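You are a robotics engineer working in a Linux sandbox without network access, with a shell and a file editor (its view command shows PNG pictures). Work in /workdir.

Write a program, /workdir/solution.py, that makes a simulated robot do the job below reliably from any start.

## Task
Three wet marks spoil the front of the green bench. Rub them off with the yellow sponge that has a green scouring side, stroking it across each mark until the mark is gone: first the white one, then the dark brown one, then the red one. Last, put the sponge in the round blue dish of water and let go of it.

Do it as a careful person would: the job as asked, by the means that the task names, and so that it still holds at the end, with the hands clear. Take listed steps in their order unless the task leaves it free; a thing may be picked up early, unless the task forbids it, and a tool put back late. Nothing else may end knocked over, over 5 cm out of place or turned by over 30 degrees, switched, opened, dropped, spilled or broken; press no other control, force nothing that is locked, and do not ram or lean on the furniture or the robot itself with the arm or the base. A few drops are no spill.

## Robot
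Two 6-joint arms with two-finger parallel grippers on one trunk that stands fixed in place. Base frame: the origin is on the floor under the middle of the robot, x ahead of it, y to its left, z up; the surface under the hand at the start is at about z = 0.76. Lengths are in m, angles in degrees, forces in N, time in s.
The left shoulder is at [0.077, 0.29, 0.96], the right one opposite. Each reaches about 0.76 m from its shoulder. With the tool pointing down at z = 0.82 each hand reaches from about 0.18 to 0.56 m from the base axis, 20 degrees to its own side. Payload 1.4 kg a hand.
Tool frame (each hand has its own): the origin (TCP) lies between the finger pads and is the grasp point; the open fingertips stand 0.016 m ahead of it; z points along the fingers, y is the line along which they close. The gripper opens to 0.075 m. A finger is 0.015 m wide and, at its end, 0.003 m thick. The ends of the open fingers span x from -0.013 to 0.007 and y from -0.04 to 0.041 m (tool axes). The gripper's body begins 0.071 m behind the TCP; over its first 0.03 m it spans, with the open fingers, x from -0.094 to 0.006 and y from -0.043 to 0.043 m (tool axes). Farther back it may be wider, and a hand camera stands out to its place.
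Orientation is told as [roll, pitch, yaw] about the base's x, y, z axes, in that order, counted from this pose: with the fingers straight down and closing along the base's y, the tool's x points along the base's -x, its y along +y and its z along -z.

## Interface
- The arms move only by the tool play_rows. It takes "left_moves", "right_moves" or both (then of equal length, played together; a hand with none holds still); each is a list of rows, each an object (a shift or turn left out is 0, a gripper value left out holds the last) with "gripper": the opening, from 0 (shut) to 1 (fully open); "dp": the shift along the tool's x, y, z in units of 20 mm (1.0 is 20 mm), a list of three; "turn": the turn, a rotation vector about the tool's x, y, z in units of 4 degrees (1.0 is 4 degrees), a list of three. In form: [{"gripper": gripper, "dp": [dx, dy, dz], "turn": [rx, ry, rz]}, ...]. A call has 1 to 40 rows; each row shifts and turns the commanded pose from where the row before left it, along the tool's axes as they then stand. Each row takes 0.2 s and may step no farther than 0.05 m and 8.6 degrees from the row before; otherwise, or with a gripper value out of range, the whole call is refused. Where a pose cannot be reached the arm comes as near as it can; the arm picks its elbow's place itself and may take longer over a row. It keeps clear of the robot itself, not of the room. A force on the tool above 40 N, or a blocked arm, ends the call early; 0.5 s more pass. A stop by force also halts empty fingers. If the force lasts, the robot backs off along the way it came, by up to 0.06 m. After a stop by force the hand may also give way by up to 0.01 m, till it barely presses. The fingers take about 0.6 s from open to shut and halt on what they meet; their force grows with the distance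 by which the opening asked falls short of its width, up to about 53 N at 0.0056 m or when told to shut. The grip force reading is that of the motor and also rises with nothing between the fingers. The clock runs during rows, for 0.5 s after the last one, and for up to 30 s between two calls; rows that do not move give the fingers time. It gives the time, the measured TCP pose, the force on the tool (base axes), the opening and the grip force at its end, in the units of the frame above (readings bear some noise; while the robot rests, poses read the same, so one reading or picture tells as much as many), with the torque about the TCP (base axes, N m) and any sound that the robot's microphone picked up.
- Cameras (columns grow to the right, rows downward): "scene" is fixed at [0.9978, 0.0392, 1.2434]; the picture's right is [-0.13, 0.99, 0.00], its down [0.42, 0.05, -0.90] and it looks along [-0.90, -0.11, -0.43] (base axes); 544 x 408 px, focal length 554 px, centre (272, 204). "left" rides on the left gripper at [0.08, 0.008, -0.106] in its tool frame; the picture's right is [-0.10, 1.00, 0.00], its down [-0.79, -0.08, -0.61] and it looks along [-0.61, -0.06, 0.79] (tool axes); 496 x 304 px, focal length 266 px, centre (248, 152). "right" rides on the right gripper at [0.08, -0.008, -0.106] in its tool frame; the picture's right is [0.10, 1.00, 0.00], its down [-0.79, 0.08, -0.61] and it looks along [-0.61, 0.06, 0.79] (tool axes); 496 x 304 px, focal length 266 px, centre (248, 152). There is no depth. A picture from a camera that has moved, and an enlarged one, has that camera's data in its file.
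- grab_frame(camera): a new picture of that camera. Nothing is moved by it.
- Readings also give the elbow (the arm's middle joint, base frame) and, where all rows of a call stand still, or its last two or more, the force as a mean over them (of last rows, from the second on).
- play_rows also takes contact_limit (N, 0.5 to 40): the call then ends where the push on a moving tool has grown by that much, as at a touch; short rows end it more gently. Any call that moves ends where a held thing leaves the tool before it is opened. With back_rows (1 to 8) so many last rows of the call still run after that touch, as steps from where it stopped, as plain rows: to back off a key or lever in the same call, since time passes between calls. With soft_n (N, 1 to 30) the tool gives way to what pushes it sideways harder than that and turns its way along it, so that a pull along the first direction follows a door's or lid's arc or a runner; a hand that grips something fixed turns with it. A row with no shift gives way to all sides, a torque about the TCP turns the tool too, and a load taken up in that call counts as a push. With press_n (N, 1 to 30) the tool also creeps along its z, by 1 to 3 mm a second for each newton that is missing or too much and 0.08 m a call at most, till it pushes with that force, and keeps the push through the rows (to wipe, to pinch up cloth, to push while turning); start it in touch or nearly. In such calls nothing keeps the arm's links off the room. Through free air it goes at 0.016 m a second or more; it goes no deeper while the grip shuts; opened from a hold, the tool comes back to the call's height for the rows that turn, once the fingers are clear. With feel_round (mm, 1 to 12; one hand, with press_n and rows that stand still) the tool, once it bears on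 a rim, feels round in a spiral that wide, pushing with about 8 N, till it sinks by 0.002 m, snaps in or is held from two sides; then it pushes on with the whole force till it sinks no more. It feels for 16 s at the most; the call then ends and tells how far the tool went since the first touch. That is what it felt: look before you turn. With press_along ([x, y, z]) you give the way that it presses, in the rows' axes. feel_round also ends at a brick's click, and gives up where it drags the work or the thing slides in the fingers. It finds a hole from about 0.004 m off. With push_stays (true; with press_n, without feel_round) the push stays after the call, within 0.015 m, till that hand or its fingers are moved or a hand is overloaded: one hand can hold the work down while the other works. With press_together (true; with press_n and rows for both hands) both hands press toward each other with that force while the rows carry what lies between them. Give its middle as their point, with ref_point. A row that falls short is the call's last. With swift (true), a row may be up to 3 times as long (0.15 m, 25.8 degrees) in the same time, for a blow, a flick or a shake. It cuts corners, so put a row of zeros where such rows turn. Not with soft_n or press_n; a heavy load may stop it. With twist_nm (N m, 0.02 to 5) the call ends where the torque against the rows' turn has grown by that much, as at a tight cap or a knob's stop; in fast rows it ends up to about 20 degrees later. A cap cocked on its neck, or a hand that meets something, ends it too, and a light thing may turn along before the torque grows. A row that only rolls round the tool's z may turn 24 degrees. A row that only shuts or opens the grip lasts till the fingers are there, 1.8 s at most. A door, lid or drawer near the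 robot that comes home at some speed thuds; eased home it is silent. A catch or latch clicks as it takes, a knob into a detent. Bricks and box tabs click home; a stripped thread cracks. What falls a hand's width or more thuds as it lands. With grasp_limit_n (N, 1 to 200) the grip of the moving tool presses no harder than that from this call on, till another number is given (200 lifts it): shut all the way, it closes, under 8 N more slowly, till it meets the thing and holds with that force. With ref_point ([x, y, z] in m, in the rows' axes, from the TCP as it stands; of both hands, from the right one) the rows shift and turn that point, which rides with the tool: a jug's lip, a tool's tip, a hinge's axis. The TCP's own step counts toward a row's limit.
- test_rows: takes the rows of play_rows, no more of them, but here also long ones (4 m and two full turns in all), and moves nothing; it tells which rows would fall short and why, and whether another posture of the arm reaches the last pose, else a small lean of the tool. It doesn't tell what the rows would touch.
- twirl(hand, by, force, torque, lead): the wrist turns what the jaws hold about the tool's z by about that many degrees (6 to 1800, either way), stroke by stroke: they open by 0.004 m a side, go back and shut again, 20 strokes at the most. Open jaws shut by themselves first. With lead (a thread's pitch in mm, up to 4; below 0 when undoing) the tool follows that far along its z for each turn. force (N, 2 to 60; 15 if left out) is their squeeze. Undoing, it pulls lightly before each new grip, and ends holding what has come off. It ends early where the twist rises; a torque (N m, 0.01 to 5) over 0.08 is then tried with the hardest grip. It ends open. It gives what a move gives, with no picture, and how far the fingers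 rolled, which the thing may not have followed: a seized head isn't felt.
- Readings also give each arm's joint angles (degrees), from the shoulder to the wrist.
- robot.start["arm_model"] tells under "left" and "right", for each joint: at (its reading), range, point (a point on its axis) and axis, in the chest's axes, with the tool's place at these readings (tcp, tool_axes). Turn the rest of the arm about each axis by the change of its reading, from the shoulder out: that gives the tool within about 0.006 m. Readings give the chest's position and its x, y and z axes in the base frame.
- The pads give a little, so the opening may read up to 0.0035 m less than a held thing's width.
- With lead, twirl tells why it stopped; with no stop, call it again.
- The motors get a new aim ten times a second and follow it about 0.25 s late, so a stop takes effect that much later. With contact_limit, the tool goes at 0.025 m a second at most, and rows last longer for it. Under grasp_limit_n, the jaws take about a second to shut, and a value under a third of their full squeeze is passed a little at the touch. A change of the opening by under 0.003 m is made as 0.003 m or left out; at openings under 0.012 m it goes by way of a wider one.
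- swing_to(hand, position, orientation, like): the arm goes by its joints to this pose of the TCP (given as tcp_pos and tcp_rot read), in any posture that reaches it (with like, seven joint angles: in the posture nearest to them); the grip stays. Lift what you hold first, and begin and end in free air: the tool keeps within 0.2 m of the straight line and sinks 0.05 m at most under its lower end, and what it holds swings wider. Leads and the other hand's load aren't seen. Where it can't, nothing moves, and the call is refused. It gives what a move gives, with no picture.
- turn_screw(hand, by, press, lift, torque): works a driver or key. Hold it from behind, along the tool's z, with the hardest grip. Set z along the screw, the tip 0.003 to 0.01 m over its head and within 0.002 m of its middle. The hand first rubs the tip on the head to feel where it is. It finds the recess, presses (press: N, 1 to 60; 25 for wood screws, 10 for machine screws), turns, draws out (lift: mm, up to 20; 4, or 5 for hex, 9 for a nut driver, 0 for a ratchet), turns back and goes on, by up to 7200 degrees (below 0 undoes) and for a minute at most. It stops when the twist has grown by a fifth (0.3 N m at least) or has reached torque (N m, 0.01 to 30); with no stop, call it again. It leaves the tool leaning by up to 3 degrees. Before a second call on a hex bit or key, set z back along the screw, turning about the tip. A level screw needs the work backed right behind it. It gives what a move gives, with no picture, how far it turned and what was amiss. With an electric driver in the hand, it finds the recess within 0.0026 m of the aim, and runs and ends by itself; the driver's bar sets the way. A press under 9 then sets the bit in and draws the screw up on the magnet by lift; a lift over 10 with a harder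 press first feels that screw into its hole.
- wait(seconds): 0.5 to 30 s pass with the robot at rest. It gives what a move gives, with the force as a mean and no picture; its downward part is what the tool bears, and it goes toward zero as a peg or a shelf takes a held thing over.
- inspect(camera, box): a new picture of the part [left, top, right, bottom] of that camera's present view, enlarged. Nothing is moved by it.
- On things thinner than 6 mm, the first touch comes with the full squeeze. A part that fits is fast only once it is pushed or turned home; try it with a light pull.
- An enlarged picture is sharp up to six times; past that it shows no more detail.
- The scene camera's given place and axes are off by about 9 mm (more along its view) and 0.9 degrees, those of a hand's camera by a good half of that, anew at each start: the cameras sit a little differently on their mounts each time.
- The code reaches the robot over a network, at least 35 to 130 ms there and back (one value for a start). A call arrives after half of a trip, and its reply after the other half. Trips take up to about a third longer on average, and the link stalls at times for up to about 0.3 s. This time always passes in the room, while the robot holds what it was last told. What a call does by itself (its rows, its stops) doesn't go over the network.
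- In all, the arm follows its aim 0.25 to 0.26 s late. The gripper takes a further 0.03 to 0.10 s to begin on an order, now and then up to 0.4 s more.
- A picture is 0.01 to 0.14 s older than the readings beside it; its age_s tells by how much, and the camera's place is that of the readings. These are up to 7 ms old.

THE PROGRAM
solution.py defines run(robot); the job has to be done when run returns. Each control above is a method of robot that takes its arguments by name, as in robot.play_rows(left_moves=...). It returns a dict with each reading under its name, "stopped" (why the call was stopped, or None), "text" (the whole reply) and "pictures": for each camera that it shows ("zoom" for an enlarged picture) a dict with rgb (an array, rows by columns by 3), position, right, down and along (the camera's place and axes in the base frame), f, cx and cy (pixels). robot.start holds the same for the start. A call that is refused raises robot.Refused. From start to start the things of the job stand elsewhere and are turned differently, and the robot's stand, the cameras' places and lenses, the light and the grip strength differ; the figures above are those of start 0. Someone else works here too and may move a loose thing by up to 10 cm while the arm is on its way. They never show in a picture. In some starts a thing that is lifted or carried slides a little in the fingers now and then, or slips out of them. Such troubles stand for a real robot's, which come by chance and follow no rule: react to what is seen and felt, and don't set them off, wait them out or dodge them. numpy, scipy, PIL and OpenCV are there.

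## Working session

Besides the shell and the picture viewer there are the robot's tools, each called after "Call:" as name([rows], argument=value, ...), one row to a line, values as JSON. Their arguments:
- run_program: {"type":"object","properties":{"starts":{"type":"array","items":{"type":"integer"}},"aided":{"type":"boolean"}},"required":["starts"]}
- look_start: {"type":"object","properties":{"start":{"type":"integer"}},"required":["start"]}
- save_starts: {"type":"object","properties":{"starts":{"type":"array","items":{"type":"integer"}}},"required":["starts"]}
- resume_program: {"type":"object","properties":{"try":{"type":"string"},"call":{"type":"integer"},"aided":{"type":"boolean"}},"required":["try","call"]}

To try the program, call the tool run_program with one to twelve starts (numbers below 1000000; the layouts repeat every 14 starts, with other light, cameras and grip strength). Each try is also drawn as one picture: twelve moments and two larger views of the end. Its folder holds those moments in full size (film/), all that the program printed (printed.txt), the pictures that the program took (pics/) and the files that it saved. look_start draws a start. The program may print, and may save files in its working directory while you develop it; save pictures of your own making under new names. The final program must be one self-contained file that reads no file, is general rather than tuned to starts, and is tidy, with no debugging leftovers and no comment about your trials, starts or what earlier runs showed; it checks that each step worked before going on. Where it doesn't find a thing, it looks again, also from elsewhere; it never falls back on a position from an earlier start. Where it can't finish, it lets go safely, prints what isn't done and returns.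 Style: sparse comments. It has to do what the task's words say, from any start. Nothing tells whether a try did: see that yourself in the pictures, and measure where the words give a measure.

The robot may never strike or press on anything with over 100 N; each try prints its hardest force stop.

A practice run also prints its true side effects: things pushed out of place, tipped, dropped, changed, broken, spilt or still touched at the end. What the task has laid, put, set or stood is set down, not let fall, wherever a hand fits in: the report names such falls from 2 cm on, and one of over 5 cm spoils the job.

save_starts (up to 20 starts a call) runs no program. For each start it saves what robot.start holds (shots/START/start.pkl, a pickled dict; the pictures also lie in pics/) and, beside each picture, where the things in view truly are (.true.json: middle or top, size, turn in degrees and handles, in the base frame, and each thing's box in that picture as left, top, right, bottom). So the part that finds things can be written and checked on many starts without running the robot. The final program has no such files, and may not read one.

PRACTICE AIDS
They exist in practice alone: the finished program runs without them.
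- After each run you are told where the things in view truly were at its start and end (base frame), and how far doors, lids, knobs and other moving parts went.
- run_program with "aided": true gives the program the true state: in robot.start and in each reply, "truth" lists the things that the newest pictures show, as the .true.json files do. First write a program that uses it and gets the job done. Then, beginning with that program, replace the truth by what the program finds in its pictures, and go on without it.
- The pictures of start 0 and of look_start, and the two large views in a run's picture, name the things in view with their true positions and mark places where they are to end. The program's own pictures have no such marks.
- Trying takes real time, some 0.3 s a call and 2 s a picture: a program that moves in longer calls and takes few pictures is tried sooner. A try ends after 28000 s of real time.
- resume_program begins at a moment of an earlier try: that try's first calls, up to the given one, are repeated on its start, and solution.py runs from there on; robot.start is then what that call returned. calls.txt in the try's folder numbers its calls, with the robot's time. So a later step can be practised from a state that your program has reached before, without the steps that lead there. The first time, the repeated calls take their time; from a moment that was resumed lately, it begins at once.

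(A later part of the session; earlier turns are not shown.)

```bash
cd /workdir && cat src/b_vision.py
```

```text
# ---------------------------------------------------------------- vision

def morph(mask, operation, size):
    kernel = np.ones((size, size), np.uint8)
    return cv2.morphologyEx(mask.astype(np.uint8), operation, kernel) > 0


def grow(mask, size):
    return morph(mask, cv2.MORPH_DILATE, size)


def tidy(mask, size):
    return morph(morph(mask, cv2.MORPH_CLOSE, 3), cv2.MORPH_OPEN, size)


def blobs(mask, least):
    n, labels, stats, _ = cv2.connectedComponentsWithStats(mask.astype(np.uint8))
    order = 1 + np.argsort(-stats[1:, cv2.CC_STAT_AREA])
    return [labels == k for k in order[:40] if stats[k, cv2.CC_STAT_AREA] >= least]


def middle(mask):
    return np.array([columns.mean(), rows.mean()]) + 0.5


def filled_hull(uv, shape):
    drawn = np.zeros(shape, np.uint8)
    cv2.fillConvexPoly(drawn, cv2.convexHull(uv.clip(-5000, 5000).astype(np.int32)), 1)
    return drawn > 0


class Balance:
    """Takes out a camera's colour cast, going by the bench in its first pictures."""

    def __init__(self):
        self.samples = []

    def learn(self, pic):
        x, y = np.mgrid[0.36:0.64:0.005, -0.35:0.35:0.005].reshape(2, -1)
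        uv = project(pic, np.c_[x, y, np.full(x.size, BENCH_Z)])
        u, v = uv[((uv >= 0) & (uv < pic["rgb"].shape[1::-1])).all(1)].astype(int).T
        if len(u) > 500:
            log = np.log(cv2.blur(pic["rgb"], (5, 5))[v, u] + 1.0)
            log = log[log[:, 1] > np.percentile(log[:, 1], 70) - 0.45]
            hue = log - log[:, 1:2]
            usual = np.argsort(np.abs(hue - np.median(hue, 0)).max(1))[:2 * len(hue) // 3]
            self.samples.append(np.median(hue[usual], 0) + np.median(log[usual, 1]))

    def __call__(self, pic):
        if len(self.samples) < 2:
            self.learn(pic)
        gain = BENCH_RGB / np.exp(np.mean(self.samples, 0)) if self.samples else np.ones(3)
        return {**pic, "rgb": np.minimum(pic["rgb"] * gain, 255 * min(1, *gain)).astype(np.uint8)}


class Colours:
    """Log colour ratios of a picture, which hardly change with the light."""

    def __init__(self, pic):
        self.log = np.log(cv2.GaussianBlur(pic["rgb"].astype(np.float32), (0, 0), 0.8) + 6)
        r, g, b = np.moveaxis(self.log, 2, 0)
        top = self.log.max(2)
        self.greenness = g - (r + b) / 2
        self.greenish = (g - r > 0.03) & (g - b > 0.03)
        self.yellow = (np.minimum(r, g) - b > 0.5) & (g - r < 0.1) & (r - g < 0.29)
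        self.green = (self.greenness > 0.23) & (g - r >= 0.1) & (g - b > 0.1)
        self.blue = (b - r > 0.2) & (3 * b - 2 * g - r > 0.27) & (g - r > 0.1)
        grey = (top < np.log(100)) & (top - self.log.min(2) < 0.2) & (self.greenness < 0.015)
        self.metal = morph(grey, cv2.MORPH_OPEN, 5)


def contour(mask, keep):
    """Up to about 120 points on the border of a mask, where keep is set."""
    found = cv2.findContours(mask.astype(np.uint8), cv2.RETR_EXTERNAL, cv2.CHAIN_APPROX_NONE)[0]
    if not found:
        return np.zeros((0, 2)), 0.0
    border = np.concatenate(found)[:, 0]
    inner = np.zeros_like(keep)
    inner[2:-2, 2:-2] = keep[2:-2, 2:-2]
    free = inner[border[:, 1], border[:, 0]]
    return border[free][::max(1, len(border) // 120)] + 0.5, free.mean()


def outside(pic, solid, points):
    """Pixel distance of border points from the outline of a convex solid."""
    uv = project(pic, solid)
    hull = uv[cv2.convexHull(uv.astype(np.float32), returnPoints=False)[:, 0]]
    edge = np.roll(hull, -1, 0) - hull
    normal = edge[:, ::-1] * [1, -1] / (np.linalg.norm(edge, axis=1)[:, None] + 1e-9)
    return (points @ normal.T - (hull * normal).sum(1)).max(1) + 0.45


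def sponge_mask(pic, colours):
    """Pixels of the sponge: yellow beside deep green, plus the paler sheen of its top."""
    c, parts = colours, []
    for blob in blobs(tidy(c.yellow | c.green, 3), 120):
        score = min(2 * (blob & c.yellow).sum(), 4 * (blob & c.green).sum())
        place = on_level(pic["position"], ray(pic, middle(blob)), BENCH_Z + 0.02)
        if score > 15 and in_area(place):
            parts.append((score, blob, place))
    if not parts:
        return None
    place = max(parts, key=lambda part: part[0])[2]
    seed = np.any([blob for _, blob, p in parts if apart(p, place) < 0.11], 0)
    distance = cv2.distanceTransform((~seed).astype(np.uint8), cv2.DIST_L2, 3) / np.sqrt(seed.sum())
    around = c.greenness[(distance > 0.05) & (distance < 1) & ~c.metal]
    base = np.percentile(around, 45) if around.size else 0.05
    top = (c.greenness > base + 0.05) & c.greenish & (distance < 1.5) & ~c.yellow
    core = c.greenness[morph(top, cv2.MORPH_ERODE, 5)]
    if core.size:
        top &= c.greenness > base + 0.5 * (np.percentile(core, 30) - base)
    parts = [b for b in blobs(tidy(c.yellow | top, 5), 20) if (b & seed).any()]
    return np.any(parts, 0) if parts else None


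class Sponge:
    """Pose of the sponge in one picture; axes has its length as x and the bench normal as z."""
    LIES = {"flat": (0, 2), "flipped": (180, 2), "edge": (90, 1)}

    def __init__(self, pic, colours, mask, lie, guess, known_axes=None):
        c = colours
        self.lie = lie
        roll, standing = self.LIES[lie]
        self.level = BENCH_Z + SPONGE[standing] / 2
        clear = ~grow(c.metal & ~mask, 9)
        by_yellow = grow(c.yellow & mask, 3)
        outline, self.seen = contour(mask, clear if known_axes is None else clear & by_yellow)
        seam, _ = contour(morph(mask & ~c.yellow, cv2.MORPH_OPEN, 3), clear & by_yellow)
        prior = np.eye(3) if known_axes is None else known_axes
        slack = [0.04, 0.04, 1e3] if known_axes is None else [0.003] * 3

        def misfit(v):
            body = Rotation.from_rotvec(v[3:]).as_matrix() @ start @ turn(roll)
            green_side = (pic["position"] - v[:3]) @ body[:, 2] > SEAM
            near = GREEN_PART if green_side else YELLOW_PART
            return np.r_[outside(pic, WHOLE @ body.T + v[:3], outline),
                         outside(pic, near @ body.T + v[:3], seam),
                         v[3:] / slack, (v[2] - self.level) / 0.02]

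        start = prior @ turn(yaw=guess[1])
        fit = least_squares(misfit, np.r_[guess[0], 0, 0, 0], loss="soft_l1",
                            x_scale=[0.01] * 3 + [0.1] * 3, max_nfev=40)
        self.centre = fit.x[:3]
        self.axes = Rotation.from_rotvec(fit.x[3:]).as_matrix() @ start
        self.yaw = bearing(self.axes[:, 0])
        self.place = on_level(pic["position"], self.centre - pic["position"], self.level)
        drawn = project(pic, WHOLE @ (self.axes @ turn(roll)).T + self.centre)
        shown = filled_hull(drawn, mask.shape) & ~c.metal
        self.match = overlap(shown, mask)
        self.cost = fit.cost / max(len(outline), 1) + 5 * (1 - self.match)
        self.sound = (len(outline) > 20 and abs(self.centre[2] - self.level) < 0.07
                      and self.axes[2, 2] > np.cos(np.radians(18)))


def find_sponge(pic):
    colours = Colours(pic)
    mask = sponge_mask(pic, colours)
    if mask is None:
        return None
    place = on_level(pic["position"], ray(pic, middle(mask)), BENCH_Z + 0.02)
    fits = []
    for lie in Sponge.LIES:
        yaws = range(0, 360 if lie == "edge" else 180, 45)
        fits += [Sponge(pic, colours, mask, lie, (place, yaw)) for yaw in yaws]
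        best = min((f for f in fits if f.sound), key=lambda f: f.cost, default=None)
        if best and best.match > 0.9 and best.cost < 0.8:
            break
    return best if best and best.match > 0.65 and best.seen > 0.45 else None


def find_held_sponge(pic, lie, heading, near):
    """Middle of the pinched sponge, which is held at the height of the point near."""
    c = Colours(pic)

    def lifted(uv):
        return on_level(pic["position"], ray(pic, uv), near[2])

    parts = [b for b in blobs(tidy(c.yellow, 3), 60)
             if apart(lifted(middle(b)), near) < 0.13 and (grow(b, 9) & c.green).any()]
    if not parts:
        return None
    yellow, axes = np.any(parts, 0), turn(Sponge.LIES[lie][0], 0, heading)
    evidence = np.pad(np.where(yellow, 1, np.where(c.metal, 0, -0.5)).astype(np.float32), 60)
    place = lifted(middle(yellow))
    for _ in range(3):
        band, cover = (np.any([filled_hull(project(pic, half @ axes.T + place), yellow.shape)
                               for half in pinched(part)], 0) for part in (YELLOW_PART, GREEN_PART))
        if lie == "flat":
            band &= ~cover
        scores = cv2.matchTemplate(evidence, band.astype(np.float32), cv2.TM_CCORR)
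        place = lifted(project(pic, place) + cv2.minMaxLoc(scores)[3] - 60)
    dev("held fit", place, near, round(scores.max() / max(1, band.sum()), 2))  # dev
    return place if scores.max() > 0.2 * band.sum() else None


def find_dish(pic):
    """Middle of the dish's rim."""
    c, level = Colours(pic), BENCH_Z + DISH_HEIGHT
    clear = ~grow(c.metal | c.yellow | c.green, 9)
    parts = blobs(tidy(c.blue, 3), 200)[:6]
    places = [on_level(pic["position"], ray(pic, middle(p)), level - 0.02) for p in parts]
    for guess in filter(in_area, places[:3]):
        mask = np.any([p for p, q in zip(parts, places) if apart(q, guess) < 0.14], 0)
        within = morph(filled_hull(np.argwhere(mask)[:, ::-1], mask.shape), cv2.MORPH_ERODE, 7)
        outline, _ = contour(mask, clear & ~within)
        if len(outline) < 20:
            continue

        def misfit(v):
            solid = DISH @ Rotation.from_rotvec([v[3], v[4], 0]).as_matrix().T + v[:3]
            return np.r_[outside(pic, solid, outline), v[3:] / 0.03, (v[2] - level) / 0.02]

        fit = least_squares(misfit, np.r_[guess[:2], level, 0, 0], loss="soft_l1", x_scale=0.01)
        sectors = {int(bearing(uv) // 30) for uv in outline - project(pic, fit.x[:3])}
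        if np.median(np.abs(fit.fun)) < 1.5 and abs(fit.x[2] - level) < 0.06 and len(sectors) > 6:
            return on_level(pic["position"], fit.x[:3] - pic["position"], level)
    return None


def lies_in_dish(pic, dish):
    """Whether the sponge, dark with water, shows inside the rim and nowhere else."""
    c = Colours(pic)
    inside = filled_hull(project(pic, dish + circle(DISH_RIM - 0.005)), c.blue.shape)
    wet = inside & morph(c.log[..., 1] - c.log[..., 2] > -0.01, cv2.MORPH_OPEN, 5)
    dry = sponge_mask(pic, c)
    dev("in dish", wet.sum() / inside.sum(), None if dry is None else (dry & ~inside).sum() / inside.sum())  # dev
    return wet.sum() > 0.12 * inside.sum() and (dry is None or (dry & ~inside).sum() < 0.03 * inside.sum())


class Patch:
    """A picture redrawn as the bench from above, in log colours."""

    def __init__(self, pic, area, cell):
        self.cell = cell
        x, y = np.meshgrid(np.arange(area[0], area[1], cell), np.arange(area[2], area[3], cell),
                           indexing="ij")
        self.points = np.stack([x, y, np.full_like(x, BENCH_Z)], -1)
        self.uv = (project(pic, self.points) - 0.5).clip(-10, 5000).astype(np.float32)
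        c = Colours(pic)
        things = np.zeros_like(c.metal)
        for blob in blobs(grow(c.metal, 5), 100):
            if blob[[0, -1]].any() or blob[:, [0, -1]].any():
                things |= blob
        for blob in blobs(tidy(c.blue, 5), 200):
            things |= filled_hull(np.argwhere(blob)[:, ::-1], blob.shape)
        sponge = sponge_mask(pic, c)
        if sponge is not None:
            things |= grow(sponge, 5)
        self.log = self.redraw(c.log)
        self.free = self.redraw((~things).astype(np.float32)) > 0.99
        self.bench = self.free & (self.redraw(c.greenness) > 0)

    def redraw(self, image):
        return cv2.remap(image, self.uv[..., 0], self.uv[..., 1], cv2.INTER_LINEAR)

    def contrast(self, reach=0.1):
        """Log colour against the median of the bench around."""
        if self.bench.sum() < 50:
            return np.zeros_like(self.log)
        size = int(reach / self.cell) | 1
        weight = cv2.blur(self.bench.astype(np.float32), (size, size))[..., None]
        mean = cv2.blur(self.log * self.bench[..., None], (size, size))
        mean = (mean + 1e-3 * np.median(self.log[self.bench], 0)) / (weight + 1e-3)
        filled = np.where(self.bench[..., None], self.log, mean)
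        ground = cv2.medianBlur(((filled - 3) * 98).clip(0, 255).astype(np.uint8), size)
        return self.log - ((ground + 0.5) / 98 + 3).astype(np.float32)


def find_marks(pic):
    """List of (colour, place, whole) for the wet marks that a picture shows."""
    patch = Patch(pic, AREA, 0.002)
    d = patch.contrast()
    redder = d[..., 0] - d[..., 1]
    odd = patch.free & ((d.min(2) > 0.22) | (redder > 0.3) | ((redder > 0.11) & (d[..., 1] < -0.1)))
    marks = []
    for blob in blobs(tidy(odd, 5), 60):
        place = patch.points[blob].mean(0)
        ring = grow(blob, 15) & ~grow(blob, 7) & patch.free
        if ring.sum() < 80 or patch.bench[ring].mean() < 0.7:
            continue
        ground = np.median(patch.log[ring], 0)
        tint = np.median(patch.log[blob], 0) - ground
        alike = tidy(patch.free & ((patch.log - ground) @ tint > 0.55 * tint @ tint), 3)
        labels = cv2.connectedComponents(alike.astype(np.uint8))[1]
        spread = blob | (alike & np.isin(labels, labels[blob]))
        if apart(patch.points[spread], place).max() > 0.06:
            continue
        r, g, b = tint
        reddest = np.median(patch.log[blob & (redder >= np.percentile(redder[blob], 75))], 0) - ground
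        if reddest[0] - reddest[1] > 0.35 and reddest[0] > 0.05:
            colour = "red"
        elif min(r, g, b) > 0.2 and np.percentile(d[..., 1][grow(blob, 5)], 4) > -0.25:
            colour = "white"
        elif r - g > 0.1 and g < 0.1:
            colour = "brown"
        else:
            continue
        marks.append((colour, place, patch.free[grow(blob, 5)].mean() > 0.97))
    return marks


def tinted(contrast, limit):
    """Where the bench is paler, redder or yellower; shadows and seams are only darker."""
    r, g, b = np.moveaxis(cv2.GaussianBlur(contrast, (0, 0), 1.0), 2, 0)
    return (r + g + b > 3 * limit) | (r - g > 0.6 * limit) | (r - b > 1.2 * limit)


def specks(contrast):
    """Tiny pale drops."""
    fine, coarse = (cv2.GaussianBlur(contrast.mean(2), (0, 0), sigma) for sigma in (0.6, 3.0))
    return grow(fine - np.maximum(coarse, 0) > 0.13, 3)


class Stain:
    """Follows what is left of a mark through patches that were all taken from one view."""

    def __init__(self, patch, place, others, untouched):
        distance = apart(patch.points, place)
        self.first = self.now = patch.contrast(0.06)
        self.unknown = distance < (0.045 if untouched else 0.065)
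        fixtures = grow((tinted(self.first, 0.16) | specks(1.3 * self.first)) & ~self.unknown, 7)
        self.zone = (distance < 0.095) & ~fixtures & ~grow(~patch.free, 7)
        for other in others:
            self.zone &= apart(patch.points, other) > 0.045

    def remains(self, patch, rubbed):
        """The largest spot that is left, or None, and whether the last rubbing made a change."""
        before, self.now = self.now, patch.contrast(0.06)
        zone = self.zone & ~grow(~patch.free, 7)
        if zone[self.unknown].sum() < 0.6 * self.zone[self.unknown].sum():
            raise Trouble("the mark is hidden")
        changed = tinted(before - self.now, 0.055) | tinted(self.now - before, 0.055)
        changed = zone & morph(changed, cv2.MORPH_OPEN, 2)
        new = tinted(self.now - self.first, 0.1) & tinted(self.now, 0.07)
        left = zone & (np.where(self.unknown, tinted(self.now, 0.15), new) | specks(self.now))
        self.blot = (zone & morph(tinted(self.now, 0.2), cv2.MORPH_OPEN, 5)).sum() > 40
        if not self.blot:
            self.zone &= ~grow(left & ~grow(changed, 7) & (apart(patch.points, rubbed) < 0.03), 3)
        spots = blobs(left & self.zone, 4)
        dev("remains", [(s.sum(), patch.points[s].mean(0)[:2] - rubbed[:2]) for s in spots[:4]], changed.sum(), self.blot)  # dev
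        return patch.points[spots[0]].mean(0) if spots else None, bool(blobs(changed, 40))


def still_between_fingers(first, second):
    """Whether the strip between the fingers stayed as it was in two pictures of a rising hand."""
    a, b = (np.diff(cv2.GaussianBlur(Colours(pic).log[:170, 215:280].mean(1), (1, 0), 0, sigmaY=2), axis=0)
            for pic in (first, second))
    alike = max((a * np.roll(b, rows, 0)).sum() for rows in range(-7, 8))
    dev("left behind", alike / np.linalg.norm(a) / np.linalg.norm(b))  # dev
    return alike > 0.5 * np.linalg.norm(a) * np.linalg.norm(b)


def find_fingertips(pic):
    c, tips = Colours(pic), []
    for left, right in ((125, 225), (275, 375)):
        value = c.log[85:175, left:right].max(2)
        dark, light = np.percentile(value[60:], 15), np.median(value[:30])
        finger = (value < dark + 0.6 * (light - dark)) & (c.greenness[85:175, left:right] < 0.05)
        found = blobs(morph(finger, cv2.MORPH_OPEN, 3), 200)
        if not found:
            return None
        top = np.nonzero(found[0].any(1))[0][0]
        end = found[0][top:top + 6]
        if not 5 < top < 65 or end.sum() > 70:
            return None
        tips.append([left + middle(end)[0], 85 + top])
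    return np.array(tips)


def sightings(pic):
    """List of (name, place, weight) for all that a picture shows of the job."""
    found = [(colour, place, 1.0 if whole else 0.5) for colour, place, whole in find_marks(pic)]
    sponge, dish = find_sponge(pic), find_dish(pic)
    if sponge:
        found.append(("sponge", sponge.place, 1.0))
    if dish is not None:
        found.append(("dish", dish, 1.0))
    return found


def locate(views):
    """Places that the views agree on, allowing each camera to be turned from where it is read."""
    places, kept = {}, []
    for name in ORDER + ("sponge", "dish"):
        seen = [(k, p, w) for k, (_, _, found) in enumerate(views) for n, p, w in found if n == name]
        groups = [[s for s in seen if apart(s[1], p) < 0.08] for _, p, _ in seen]
        best = max(groups, key=lambda group: sum(s[2] for s in group), default=[])
        if sum(s[2] for s in best) >= 2:
            kept += [(len(places), *s) for s in best]
            places[name] = np.median([s[1] for s in best], 0)
    if not places:
        return {}
    thing, view, point, weight = map(np.array, zip(*kept))
    eye = np.array([v[0]["position"] for v in views])[view]
    slack = np.array([[v[1]] for v in views])

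    def unit(v):
        return v / np.linalg.norm(v, axis=1)[:, None]

    def misfit(v):
        twists, flat = v[:3 * len(views)].reshape(-1, 3), v[3 * len(views):].reshape(-1, 2)
        turned = Rotation.from_rotvec(twists[view]).apply(unit(point - eye))
        error = turned - unit(np.c_[flat[thing], point[:, 2]] - eye)
        return np.r_[(error * weight[:, None]).ravel() / 0.015, (twists / slack).ravel()]

    start = np.r_[np.zeros(3 * len(views)), np.ravel([p[:2] for p in places.values()])]
    flat = least_squares(misfit, start, loss="soft_l1").x[3 * len(views):].reshape(-1, 2)
    return {name: at_height(p, BENCH_Z) for name, p in zip(places, flat)}
```

```bash
cd /workdir && cat src/c_arm.py && cat src/z_dev.py
```

```text
# ---------------------------------------------------------------- arms

class Arm:
    JOINTS = [0, 1, 3, 4, 5, 6]

    def __init__(self, robot, side):
        self.robot, self.side, self.sign = robot, side, 1 if side == "left" else -1
        model, chest = robot.start["arm_model"][side], np.array(robot.start["chest position"])
        self.at = np.radians(model["at"])[self.JOINTS]
        self.low, self.high = np.radians(model["range"])[self.JOINTS].T
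        self.pivots = np.array(model["point"])[self.JOINTS] + chest
        self.hinges = np.array(model["axis"])[self.JOINTS]
        self.hinges /= np.linalg.norm(self.hinges, axis=1)[:, None]
        self.tcp = np.array(model["tcp"]) + chest
        self.tool = Rotation.from_matrix(np.array(model["tool_axes"]).T).as_matrix()
        self.base = self.pivots[0]
        self.note(robot.start)
        self.command = self.pose.copy()
        self.tips, self.balance = [], Balance()
        self.bias = np.zeros(3)
        self.tilt, self.askew, self.floor = 0, np.zeros(2), GRIP_Z
        self.held_at, self.held_view = self.pose[:3], None
        self.leads = LEADS.copy()
        self.saw = {}

    def note(self, reply):
        self.pose = np.r_[reply[self.side + "_tcp_pos"], reply[self.side + "_tcp_rot"]]
        self.width = reply[self.side + "_grip_width"]
        self.squeeze = reply[self.side + "_finger_force"]

    def outward(self, place):
        return bearing(np.asarray(place)[:2] - self.base[:2])

    def reaches(self, pose, spare=0.0):
        """Whether the joints allow this pose, moved outward by spare."""
        goal = pose[:3] + turn(yaw=self.outward(pose)) @ [spare, 0, 0]
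        goal_axes, q, before = tool_axes(pose), self.at.copy(), np.inf
        for count in range(60):
            rotation, shift, pivots, hinges = np.eye(3), np.zeros(3), [], []
            steps = Rotation.from_rotvec(self.hinges * (q - self.at)[:, None]).as_matrix()
            for pivot, hinge, step in zip(self.pivots, self.hinges, steps):
                pivots.append(rotation @ pivot + shift)
                hinges.append(rotation @ hinge)
                shift, rotation = pivots[-1] - rotation @ step @ pivot, rotation @ step
            tcp = rotation @ self.tcp + shift
            twist = Rotation.from_matrix(goal_axes @ (rotation @ self.tool).T).as_rotvec()
            error = np.r_[goal - tcp, 0.2 * twist]
            size = np.linalg.norm(error)
            if size < 0.001 or (count > 12 and size > 0.97 * before):
                break
            jacobian = np.vstack([np.cross(hinges, tcp - pivots).T, 0.2 * np.transpose(hinges)])
            dq = np.linalg.solve(jacobian.T @ jacobian + 3e-4 * np.eye(6), jacobian.T @ error)
            q = np.clip(q + dq * min(1, 0.4 / np.abs(dq).max()), self.low + 0.06, self.high - 0.06)
            before = size
        return size < 0.001

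    def spare(self, pose, enough=0.05):
        """How much farther out the arm could hold this pose; below zero if it can't."""
        if self.reaches(pose, enough):
            return enough if self.reaches(pose) else -0.1
        low, high = -0.11, enough
        for _ in range(5):
            half = (low + high) / 2
            low, high = (half, high) if self.reaches(pose, half) else (low, half)
        return low

    def within_reach(self, pose):
        """This pose, drawn in as far as the arm needs."""
        if self.reaches(pose, 0.012):
            return pose
        inward = self.spare(pose, 0.012) - 0.012
        nearer = pose + np.r_[turn(yaw=self.outward(pose)) @ [inward, 0, 0], 0, 0, 0]
        return nearer if self.reaches(nearer) else pose

    def holding(self, pose):
        """This pose with the height and lean at which the held sponge lies flat on the bench."""
        return np.r_[pose[:2], self.floor, pose[3:5] + self.askew, pose[5]]

    def play(self, rows):
        """Play rows; gives the reason if they did not all run as asked."""
        try:
            reply = self.robot.play_rows(**{self.side + "_moves": rows})
        except self.robot.Refused as refusal:
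            raise Trouble(f"a move was refused ({refusal})") from refusal
        self.note(reply)
        dev_reply(self, reply)  # dev
        return reply["stopped"] or ("out of reach" if "out of reach" in reply["text"] else None)

    def move(self, goal, step=0.035, rest=0):
        """Move the commanded pose straight to the goal and tell whether it got there."""
        for _ in range(3):
            change, lag, rows = goal - self.command, self.pose - self.command, []
            n = min(36, int(max(np.linalg.norm(change[:3]) / step, np.abs(change[3:]).sum() / 8)) + 1)
            for k in range(n):
                axes, following = (tool_axes(self.command + change * j / n) for j in (k, k + 1))
                twist = Rotation.from_matrix(axes.T @ following).as_rotvec()
                rows.append({"dp": (axes.T @ change[:3] / n / 0.02).tolist(),
                             "turn": (np.degrees(twist) / 4).tolist()})
            reason = self.play(rows + [{}] * rest)
            if reason is None:
                self.command = goal.copy()
                return True
            self.command = self.pose - lag if reason == "out of reach" else self.pose.copy()
            # The soft sponge can set off the loss alarm while it is still held
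            if "left the tool" not in reason or not self.holds():
                break
        return False

    def settle(self, goal, within=0.002, step=0.012, tries=4):
        """Bring the measured pose to the goal, against sag and friction."""
        for attempt in range(tries):
            error = goal - self.pose
            if np.abs(error[:3]).max() < within and np.abs(error[3:]).max() < 1.5:
                break
            if not self.move(self.command + error * (0.8 if attempt else 1), step=step):
                raise Trouble(f"the {self.side} hand could not get there")

    def travel(self, goal, height):
        """Go to the goal, crossing over at no less than this height."""
        way = [goal]
        if apart(self.command, goal) > 0.03 or abs(goal[5] - self.command[5]) > 15:
            way = [np.r_[p[:2], height, p[3:]] for p in (self.command, goal) if p[2] < height - 0.01] + way
        # Near full stretch the arm sways unless it goes slowly
        easy = all(self.reaches(p, 0.035) for p in (self.command, goal))
        step, rest = (0.035, 1) if easy else (0.015, 3)
        arrived = all(self.move(self.within_reach(p), step, rest * (p is goal)) for p in way)
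        if np.abs(self.pose - self.command)[:3].max() > 0.025:
            self.command = self.pose.copy()
        return arrived

    def park(self):
        place = stance((0.24, self.sign * 0.38), 1.03, self.sign * 15, 10)
        if np.abs(place - self.command).max() > 1e-6:
            self.travel(place, 0.92)

    def grip(self, opening):
        for _ in range(2):
            if not self.play([{"gripper": opening}, {}, {}]):
                break
            self.command = self.pose.copy()

    def holds(self):
        return self.squeeze > 2.5 and 0.02 < self.width < 0.06

    def viewpoint(self, target, eye):
        """The pose that shows the target from the eye's place, clear of the fingers."""
        line = target - eye
        tilt = np.degrees(np.arctan2(np.hypot(*line[:2]), -line[2])) - 20
        pose = stance(eye, eye[2], bearing(line), tilt)
        pose[:3] -= tool_axes(pose) @ EYE
        return pose

    def look(self, target, eye):
        self.travel(self.viewpoint(target, eye), 0.92)
        return self.picture()

    def sponge_in_view(self):
        colours = Colours(self.picture())
        return morph(colours.yellow | colours.green, cv2.MORPH_OPEN, 5)[:200, 100:400]

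    def picture(self, box=None):
        """A picture whose camera place is corrected by where it shows the fingertips."""
        if box is None:
            reply = self.robot.grab_frame(camera=self.side)
        else:
            reply = self.robot.inspect(camera=self.side, box=box)
        pic, axes = self.balance(reply["pictures"]["zoom" if box else self.side]), tool_axes(self.pose)
        tips = find_fingertips(pic) if box is None and self.width > 0.073 else None
        if tips is not None:
            points = self.pose[:3] + FINGERTIPS @ axes.T
            fit = least_squares(lambda v: (project(pic, points - axes @ v) - tips).ravel(), [0, 0, 0])
            if np.abs(fit.x).max() < 0.015:
                self.tips.append(fit.x)
        if self.tips:
            pic["position"] = pic["position"] + axes @ np.median(self.tips, 0)
        dev_picture(self, reply, pic)  # dev
        return pic


import pickle, time, json
np.set_printoptions(precision=4, suppress=True, linewidth=220, legacy="1.25" if np.__version__ > "2" else False)
DEV = {"pics": [], "patches": [], "n": 0, "t": 0, "reply": None}
def dev(*a):
    print(f"[{DEV['n']} {DEV['t']}]", *a, file=DEV["f"], flush=True)
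def dev_start(robot):
    DEV["f"] = open("log.txt", "w"); DEV["robot"] = robot; DEV["t0"] = time.time()
    DEV["truth"] = {x["name"]: x for x in robot.start.get("truth", [])}
def dev_seen(reply):
    DEV["n"] += 1; DEV["t"] = reply.get("time_s", DEV["t"]); DEV["reply"] = reply
    for x in reply.get("truth", []):
        old = DEV["truth"].get(x["name"])
        if old and "dish" in x["name"] and apart(old["centre"], x["centre"]) > 0.004:
            dev("DISH MOVED", old["centre"], x["centre"])
        DEV["truth"][x["name"]] = x
def dev_reply(arm, reply):
    dev_seen(reply)
    if reply["stopped"] or "out of reach" in reply["text"]:
        dev("STOP", arm.side, reply["stopped"], [l for l in reply["text"].split("\n") if "reach" in l], arm.command, arm.pose, arm.width, arm.squeeze)
    extra = [k for k in reply if not k.startswith(("left_", "right_", "chest", "text", "time", "truth", "pict", "stop", "left joints", "right joints"))]
    if extra: dev("EXTRA", {k: reply[k] for k in extra})
def dev_picture(arm, reply, pic):
    dev_seen(reply)
    DEV["pics"].append((DEV["n"], arm.side, pic, arm.pose.copy(), reply.get("truth")))
def dev_truth(tag, arm):
    out = ""
    if DEV["truth"]:
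        r = DEV["robot"].grab_frame(camera=arm.side); dev_seen(r)
        DEV["pics"].append((DEV["n"], arm.side + " " + tag, r["pictures"][arm.side], arm.pose.copy(), r.get("truth")))
        s = DEV["truth"].get("sponge"); d = [x for k, x in DEV["truth"].items() if "dish" in k]
        if s:
            c = np.array(s["corners"])
            out = f"sponge {s['centre']} zs {c[:, 2]} rel {turn(yaw=-arm.pose[5]) @ (np.array(s['centre']) - arm.pose[:3])} dish-sponge {(np.array(d[0]['centre']) - s['centre'])[:2] if d else None}"
    dev(tag, arm.side, arm.pose, "err", (arm.pose - arm.command)[:3], arm.width, arm.squeeze, out)
def dev_patch(colour, patch):
    DEV["patches"].append((DEV["n"], colour, DEV["pics"][-1][2], patch.points[0, 0], patch.points[-1, -1]))
def dev_end(job):
    dev("END", job.todo, job.setbacks, round(time.time() - DEV["t0"]))
    pickle.dump({k: DEV[k] for k in ("pics", "patches")}, open("log.pkl", "wb"))
def dev_state(job):
    a=lambda v: v.tolist() if isinstance(v,np.ndarray) else v
    st={"todo":job.todo,"places":{k:a(v) for k,v in job.places.items()},"dish_in_scene":a(job.dish_in_scene),"rubbed":job.rubbed,"holder":job.holder and job.holder.side,"lie":job.lie,
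        "arms":[{k:a(getattr(m,k)) for k in ("command","pose","width","squeeze","bias","tilt","askew","floor","held_at","leads")}|{"tips":[a(t) for t in m.tips],"saw":{k:a(v) for k,v in m.saw.items()}} for m in job.arms]}
    open("states.txt","a").write(f"{DEV['n']} {json.dumps(st, default=float)}\n")
```

```bash
cd /workdir && sed -n 1,300p src/d_job.py
```

```text
class Watch:
    """The view of one place from the hand that does not hold the sponge."""

    def __init__(self, arm, place, eye):
        self.arm, self.eye, self.level = arm, eye, place[2]
        self.aim(place)

    def aim(self, place):
        self.place = at_height(place, BENCH_Z)
        self.whole = self.arm.look(at_height(place, self.level), self.eye)

    def zoom(self):
        uv = project(self.whole, self.place + np.r_[circle(0.125), circle(0.1, 0.1)])
        size = self.whole["rgb"].shape[1::-1]
        return self.arm.picture(np.r_[uv.min(0), uv.max(0)].clip(0, size * 2).astype(int).tolist())

    def patch(self):
        x, y = self.place[:2]
        patch = Patch(self.zoom(), (x - 0.1, x + 0.1, y - 0.1, y + 0.1), 0.001)
        dev_patch("", patch)  # dev
        return patch


# ---------------------------------------------------------------- the job

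class Job:
    def __init__(self, robot):
        self.robot = robot
        self.arms = [Arm(robot, "left"), Arm(robot, "right")]
        self.todo = list(ORDER) + ["dish"]
        self.places = {}
        self.balance, self.dish_in_scene = Balance(), None
        self.rubbed = dict.fromkeys(ORDER, 0)
        self.holder, self.lie = None, "flat"
        self.setbacks = 0

    def other(self, arm):
        return self.arms[arm is self.arms[0]]

    def do(self):
        upset = False
        while self.todo and self.setbacks < 20:
            dev_state(self)  # dev
            try:
                if upset:
                    self.regroup()
                upset = False
                self.step()
                print("done:", self.todo.pop(0))
            except Trouble as trouble:
                dev("TROUBLE", trouble)  # dev
                print("setback:", trouble)
                upset = True
                self.setbacks += 1

    def step(self):
        if not self.places:
            self.survey(ORDER + ("sponge", "dish"))
        self.follow_dish()
        if self.todo[0] != "dish":
            self.wipe(self.hand_for_next(), self.todo[0])
        elif not self.stowed():
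            self.stow(self.hand_for_next())
            if not self.stowed():
                raise Trouble("the sponge is not in the dish")

    def regroup(self):
        holder = self.holder
        if holder and not holder.holds():
            self.places["sponge"], self.holder = at_height(holder.held_at, BENCH_Z), None
        for arm in self.arms:
            if arm is not self.holder and arm.width < 0.07:
                arm.grip(1)
            if arm.pose[2] < GRIP_Z + 0.04:
                arm.move(np.r_[arm.pose[:2], GRIP_Z + 0.06, arm.pose[3:]], step=0.012)
        if holder:
            self.other(holder).park()

    def leave(self):
        """Let go of whatever is still held and take both hands out of the way."""
        def let_go():
            if self.holder:
                self.lay_down(self.holder, [])

        def let_go_here():
            if self.holder:
                self.set_down(self.holder, self.holder.floor)

        for action in (self.regroup, let_go, let_go_here, *(arm.park for arm in self.arms)):
            with suppress(Trouble):
                action()

    # Finding things

    def scene(self):
        return self.balance(self.robot.grab_frame(camera="scene")["pictures"]["scene"])

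    def survey(self, names):
        views = []
        for eye, targets in SURVEY:
            for arm in self.arms:
                for target in targets if arm is not self.holder else ():
                    pic = arm.look(*np.array([target, eye]) * [1, arm.sign, 1])
                    views.append((pic, 0.07, sightings(pic)))
            pic = self.scene()
            dev_seen({})  # dev
            places = locate(views + [(pic, 0.02, sightings(pic))])
            dev("survey", places)  # dev
            if all(name in places for name in names):
                self.places.update({name: places[name] for name in names})
                if "dish" in names:
                    self.dish_in_scene = find_dish(pic)
                return
        raise Trouble("could not find: " + ", ".join(name for name in names if name not in places))

    def follow_dish(self):
        """Take over any shift of the dish that the fixed camera shows; tells whether there was one."""
        before, seen = self.dish_in_scene, find_dish(self.scene())
        dev_seen({})  # dev
        moved = before is not None and seen is not None and apart(seen, before) > 0.015
        if moved:
            dev("dish shifted", seen - before)  # dev
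            self.places["dish"] = self.places["dish"] + seen - before
        if moved or before is None:
            self.dish_in_scene = seen
        return moved

    def look_for_sponge(self, arm):
        """The sponge as this hand's camera sees it from near by."""
        self.other(arm).park()
        for swing, tilt, distance in ((0, 40, 0.27), (0, 40, 0.4), (-arm.sign * 35, 35, 0.36)):
            place = self.places["sponge"]
            line = turn(0, -tilt, arm.outward(place) + swing) @ [0, 0, -distance]
            sponge = find_sponge(arm.look(place, place - line))
            if sponge:
                self.places["sponge"] = at_height(sponge.place, BENCH_Z)
                if sponge.seen > 0.8:
                    return sponge
        if sponge:
            return sponge
        arm.park()
        self.survey(("sponge",))
        raise Trouble("the sponge was not where it was last seen")

    # Choosing hands and poses

    def room(self, pose):
        """Gap between the hand's camera or body and the dish."""
        points = pose[:3] + HAND[:, :3] @ tool_axes(pose).T
        beside = apart(points, self.places["dish"]) - DISH_RIM - 0.035
        return (np.maximum(beside, points[:, 2] - BENCH_Z - DISH_HEIGHT) - HAND[:, 3]).min()

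    def best_stance(self, arm, name, tilt):
        """The margin of the easiest pose for holding the sponge on a place, and that pose."""
        place, best = self.places[name] + arm.bias, (-np.inf, None)
        for swing in (0, 15, -15, 30, -30, 45, -45):
            pose = stance(place, GRIP_Z, arm.outward(place) + swing, tilt)
            ease = min(arm.spare(pose), 0.05 if name == "dish" else 0.02 + self.room(pose))
            if ease > best[0] + 0.003:
                best = ease, pose
            if ease >= 0.05:
                break
        return best

    def best_grasp(self, arm, place, yaw, errands):
        """The margin of the easiest pose for taking a sponge that lies so, and that pose."""
        best = (-np.inf, None)
        for tilt in TILTS:
            later = min([self.best_stance(arm, name, tilt)[0] for name in errands], default=0.05)
            nearer = arm.outward(place) + wrap(yaw - arm.outward(place), 180)
            for heading in (nearer, nearer - 180 * np.sign(nearer - arm.outward(place))):
                pose = stance(place, GRIP_Z, heading, tilt)
                way = [shifted(pose, ahead, 0, up - APPROACH[-1][1]) for ahead, up in APPROACH]
                ease = min(min(arm.spare(p), 0.02 + self.room(p)) for p in way)
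                score = ease + min(later, 0.05) - (ease < 0.01)
                if score > best[0] + 0.005:
                    best = score, ease, pose
        return best[1:]

    def share_out(self, sponge=None):
        """Which hand takes the sponge up and to each place still to do, with few changes of hands."""
        def strain(arm, name):
            if name == "sponge":
                ease = self.best_grasp(arm, sponge.place, sponge.yaw, [])[0]
            else:
                ease = max(self.best_stance(arm, name, tilt)[0] for tilt in TILTS)
            return 35 * (0.05 - ease) + 10 * (ease < 0.005)

        names = (["sponge"] if sponge else []) + self.todo
        strains = {(arm, name): strain(arm, name) for arm in self.arms for name in names}

        def cost(hands):
            chain = hands if sponge else (self.holder,) + hands
            changes = sum(1 - 0.1 * k for k in range(1, len(chain)) if chain[k] is not chain[k - 1])
            return changes + sum(strains[pair] for pair in zip(hands, names))

        hands = min(product(self.arms, repeat=len(names)), key=cost)
        dev("share", [(n, h.side, round(strains[h, n], 2), round(strains[self.other(h), n], 2)) for h, n in zip(hands, names)])  # dev
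        return dict(zip(names, hands))

    def hand_for_next(self):
        """The hand for the next place, with the sponge well in it."""
        if not self.holder:
            self.take(min(self.arms, key=lambda arm: apart(arm.base, self.places["sponge"])))
        hands, name = self.share_out(), self.todo[0]
        arm = hands[name]
        if self.holder is not arm or self.best_stance(arm, name, arm.tilt)[0] < 0 or self.slid(arm):
            self.lay_down(arm, [name for name in self.todo if hands[name] is arm])
            self.take(arm)
        if self.holder is not arm:
            raise Trouble("the sponge did not change hands")
        return arm

    # Taking and leaving the sponge

    def take(self, looker):
        sponge = self.look_for_sponge(looker)
        hands = self.share_out(sponge)
        arm = hands["sponge"]
        if arm is not looker:
            sponge = self.look_for_sponge(arm)
        errands = [name for name in self.todo if hands[name] is arm]
        ease, grasp = self.best_grasp(arm, sponge.place, sponge.yaw, errands)
        dev("pick", arm.side, sponge.lie, sponge.place, sponge.yaw, ease, grasp)  # dev
        if sponge.lie == "edge" or ease < 0:
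            self.nudge(arm, sponge)
            raise Trouble("the sponge lay badly for taking")
        self.approach(arm, sponge, grasp)
        arm.grip(SQUEEZE)
        arm.tilt, arm.floor, arm.held_at = -grasp[4], arm.pose[2], arm.pose[:3]
        arm.askew = arm.pose[3:5] - grasp[3:5]
        self.holder, self.lie = arm, sponge.lie
        dev_truth("gripped", arm)  # dev
        arm.held_view = arm.sponge_in_view()
        arm.move(shifted(arm.command, up=0.045), step=0.012)
        self.check_hold(arm)

    def nudge(self, arm, sponge):
        """Push over a sponge that stands on edge, or draw round one that lies across the arm's reach."""
        along, across = turn(yaw=sponge.yaw).T[:2]
        outward = sponge.place - arm.base
        along, across = np.copysign(1, -along @ outward) * along, np.copysign(1, across @ outward) * across
        if sponge.lie == "edge":
            start, z = sponge.place + 0.055 * across, BENCH_Z + 0.06
        else:
            start, z = sponge.place + 0.03 * along + 0.065 * across, GRIP_Z + 0.005
        poses = [stance(start, z, arm.outward(start), tilt) for tilt in TILTS]
        pose = next((p for p in poses if arm.reaches(shifted(p, up=0.05), 0.005)), None)
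        if pose is None or apart(start, self.places["dish"]) < DISH_RIM + 0.03:
            raise Trouble("the sponge is out of reach")
        arm.grip(0)
        arm.travel(shifted(pose, up=0.05), z + 0.08)
        arm.settle(pose, 0.005, tries=3)
        arm.move(arm.command - np.r_[0.085 * across, 0, 0, 0], step=0.008)
        arm.move(shifted(arm.command, up=0.07), step=0.012)

    def approach(self, arm, sponge, grasp):
        """Bring the open fingers round the sponge, steering by the hand's camera."""
        if not arm.travel(shifted(grasp, APPROACH[0][0], 0, APPROACH[0][1]), GRIP_Z + 0.1):
            raise Trouble("the way to the sponge is blocked")
        centre, axes = sponge.place, turn(yaw=grasp[5])
        for stage, (ahead, up) in enumerate(APPROACH):
            close = stage > 1
            for attempt in range(4):
                level = turn(yaw=bearing(axes[:, 0])) @ axes.T
                shift = level @ (centre + axes @ [ahead, 0, up] - arm.pose[:3])
                dev("servo", stage, attempt, turn(yaw=-grasp[5]) @ shift)  # dev
                within = [0.007, 0.003, 0.004] if close else 0.012
                if attempt and np.all(np.abs(turn(yaw=-grasp[5]) @ shift) < within):
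                    break
                if stage or attempt:
                    goal = np.r_[arm.pose[:3] + shift, angles(axes @ turn(0, grasp[4], 0))]
                    arm.settle(goal, 0.003 if close else 0.008, tries=2)
                fit = self.refit(arm, sponge.lie, centre, axes, close)
                if apart(fit.centre, centre) > (0.025 if stage else 0.06):
                    self.places["sponge"] = at_height(fit.place, BENCH_Z)
                    raise Trouble("the sponge has moved")
                centre, axes = fit.centre, fit.axes

    def refit(self, arm, lie, centre, axes, close):
        pic = arm.picture()
        colours = Colours(pic)
        mask = sponge_mask(pic, colours)
        if mask is None:
            raise Trouble("the sponge is out of sight")
        fit = None if close else Sponge(pic, colours, mask, lie, (centre, bearing(axes[:, 0])))
        if close or not fit.sound:
            fit = Sponge(pic, colours, mask, lie, (centre, 0), known_axes=axes)
        dev("refit", fit.centre, angles(fit.axes), round(fit.match, 2), round(fit.seen, 2), round(fit.cost, 2), fit.sound)  # dev
        if not fit.sound or fit.match < (0.4 if close else 0.65):
            raise Trouble("the sponge does not lie as it did")
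        return fit

    def check_hold(self, arm):
        if not arm.holds():
            dev_truth("lost", arm)  # dev
            raise Trouble("the sponge is not in the hand")
        arm.held_at = arm.pose[:3]
```

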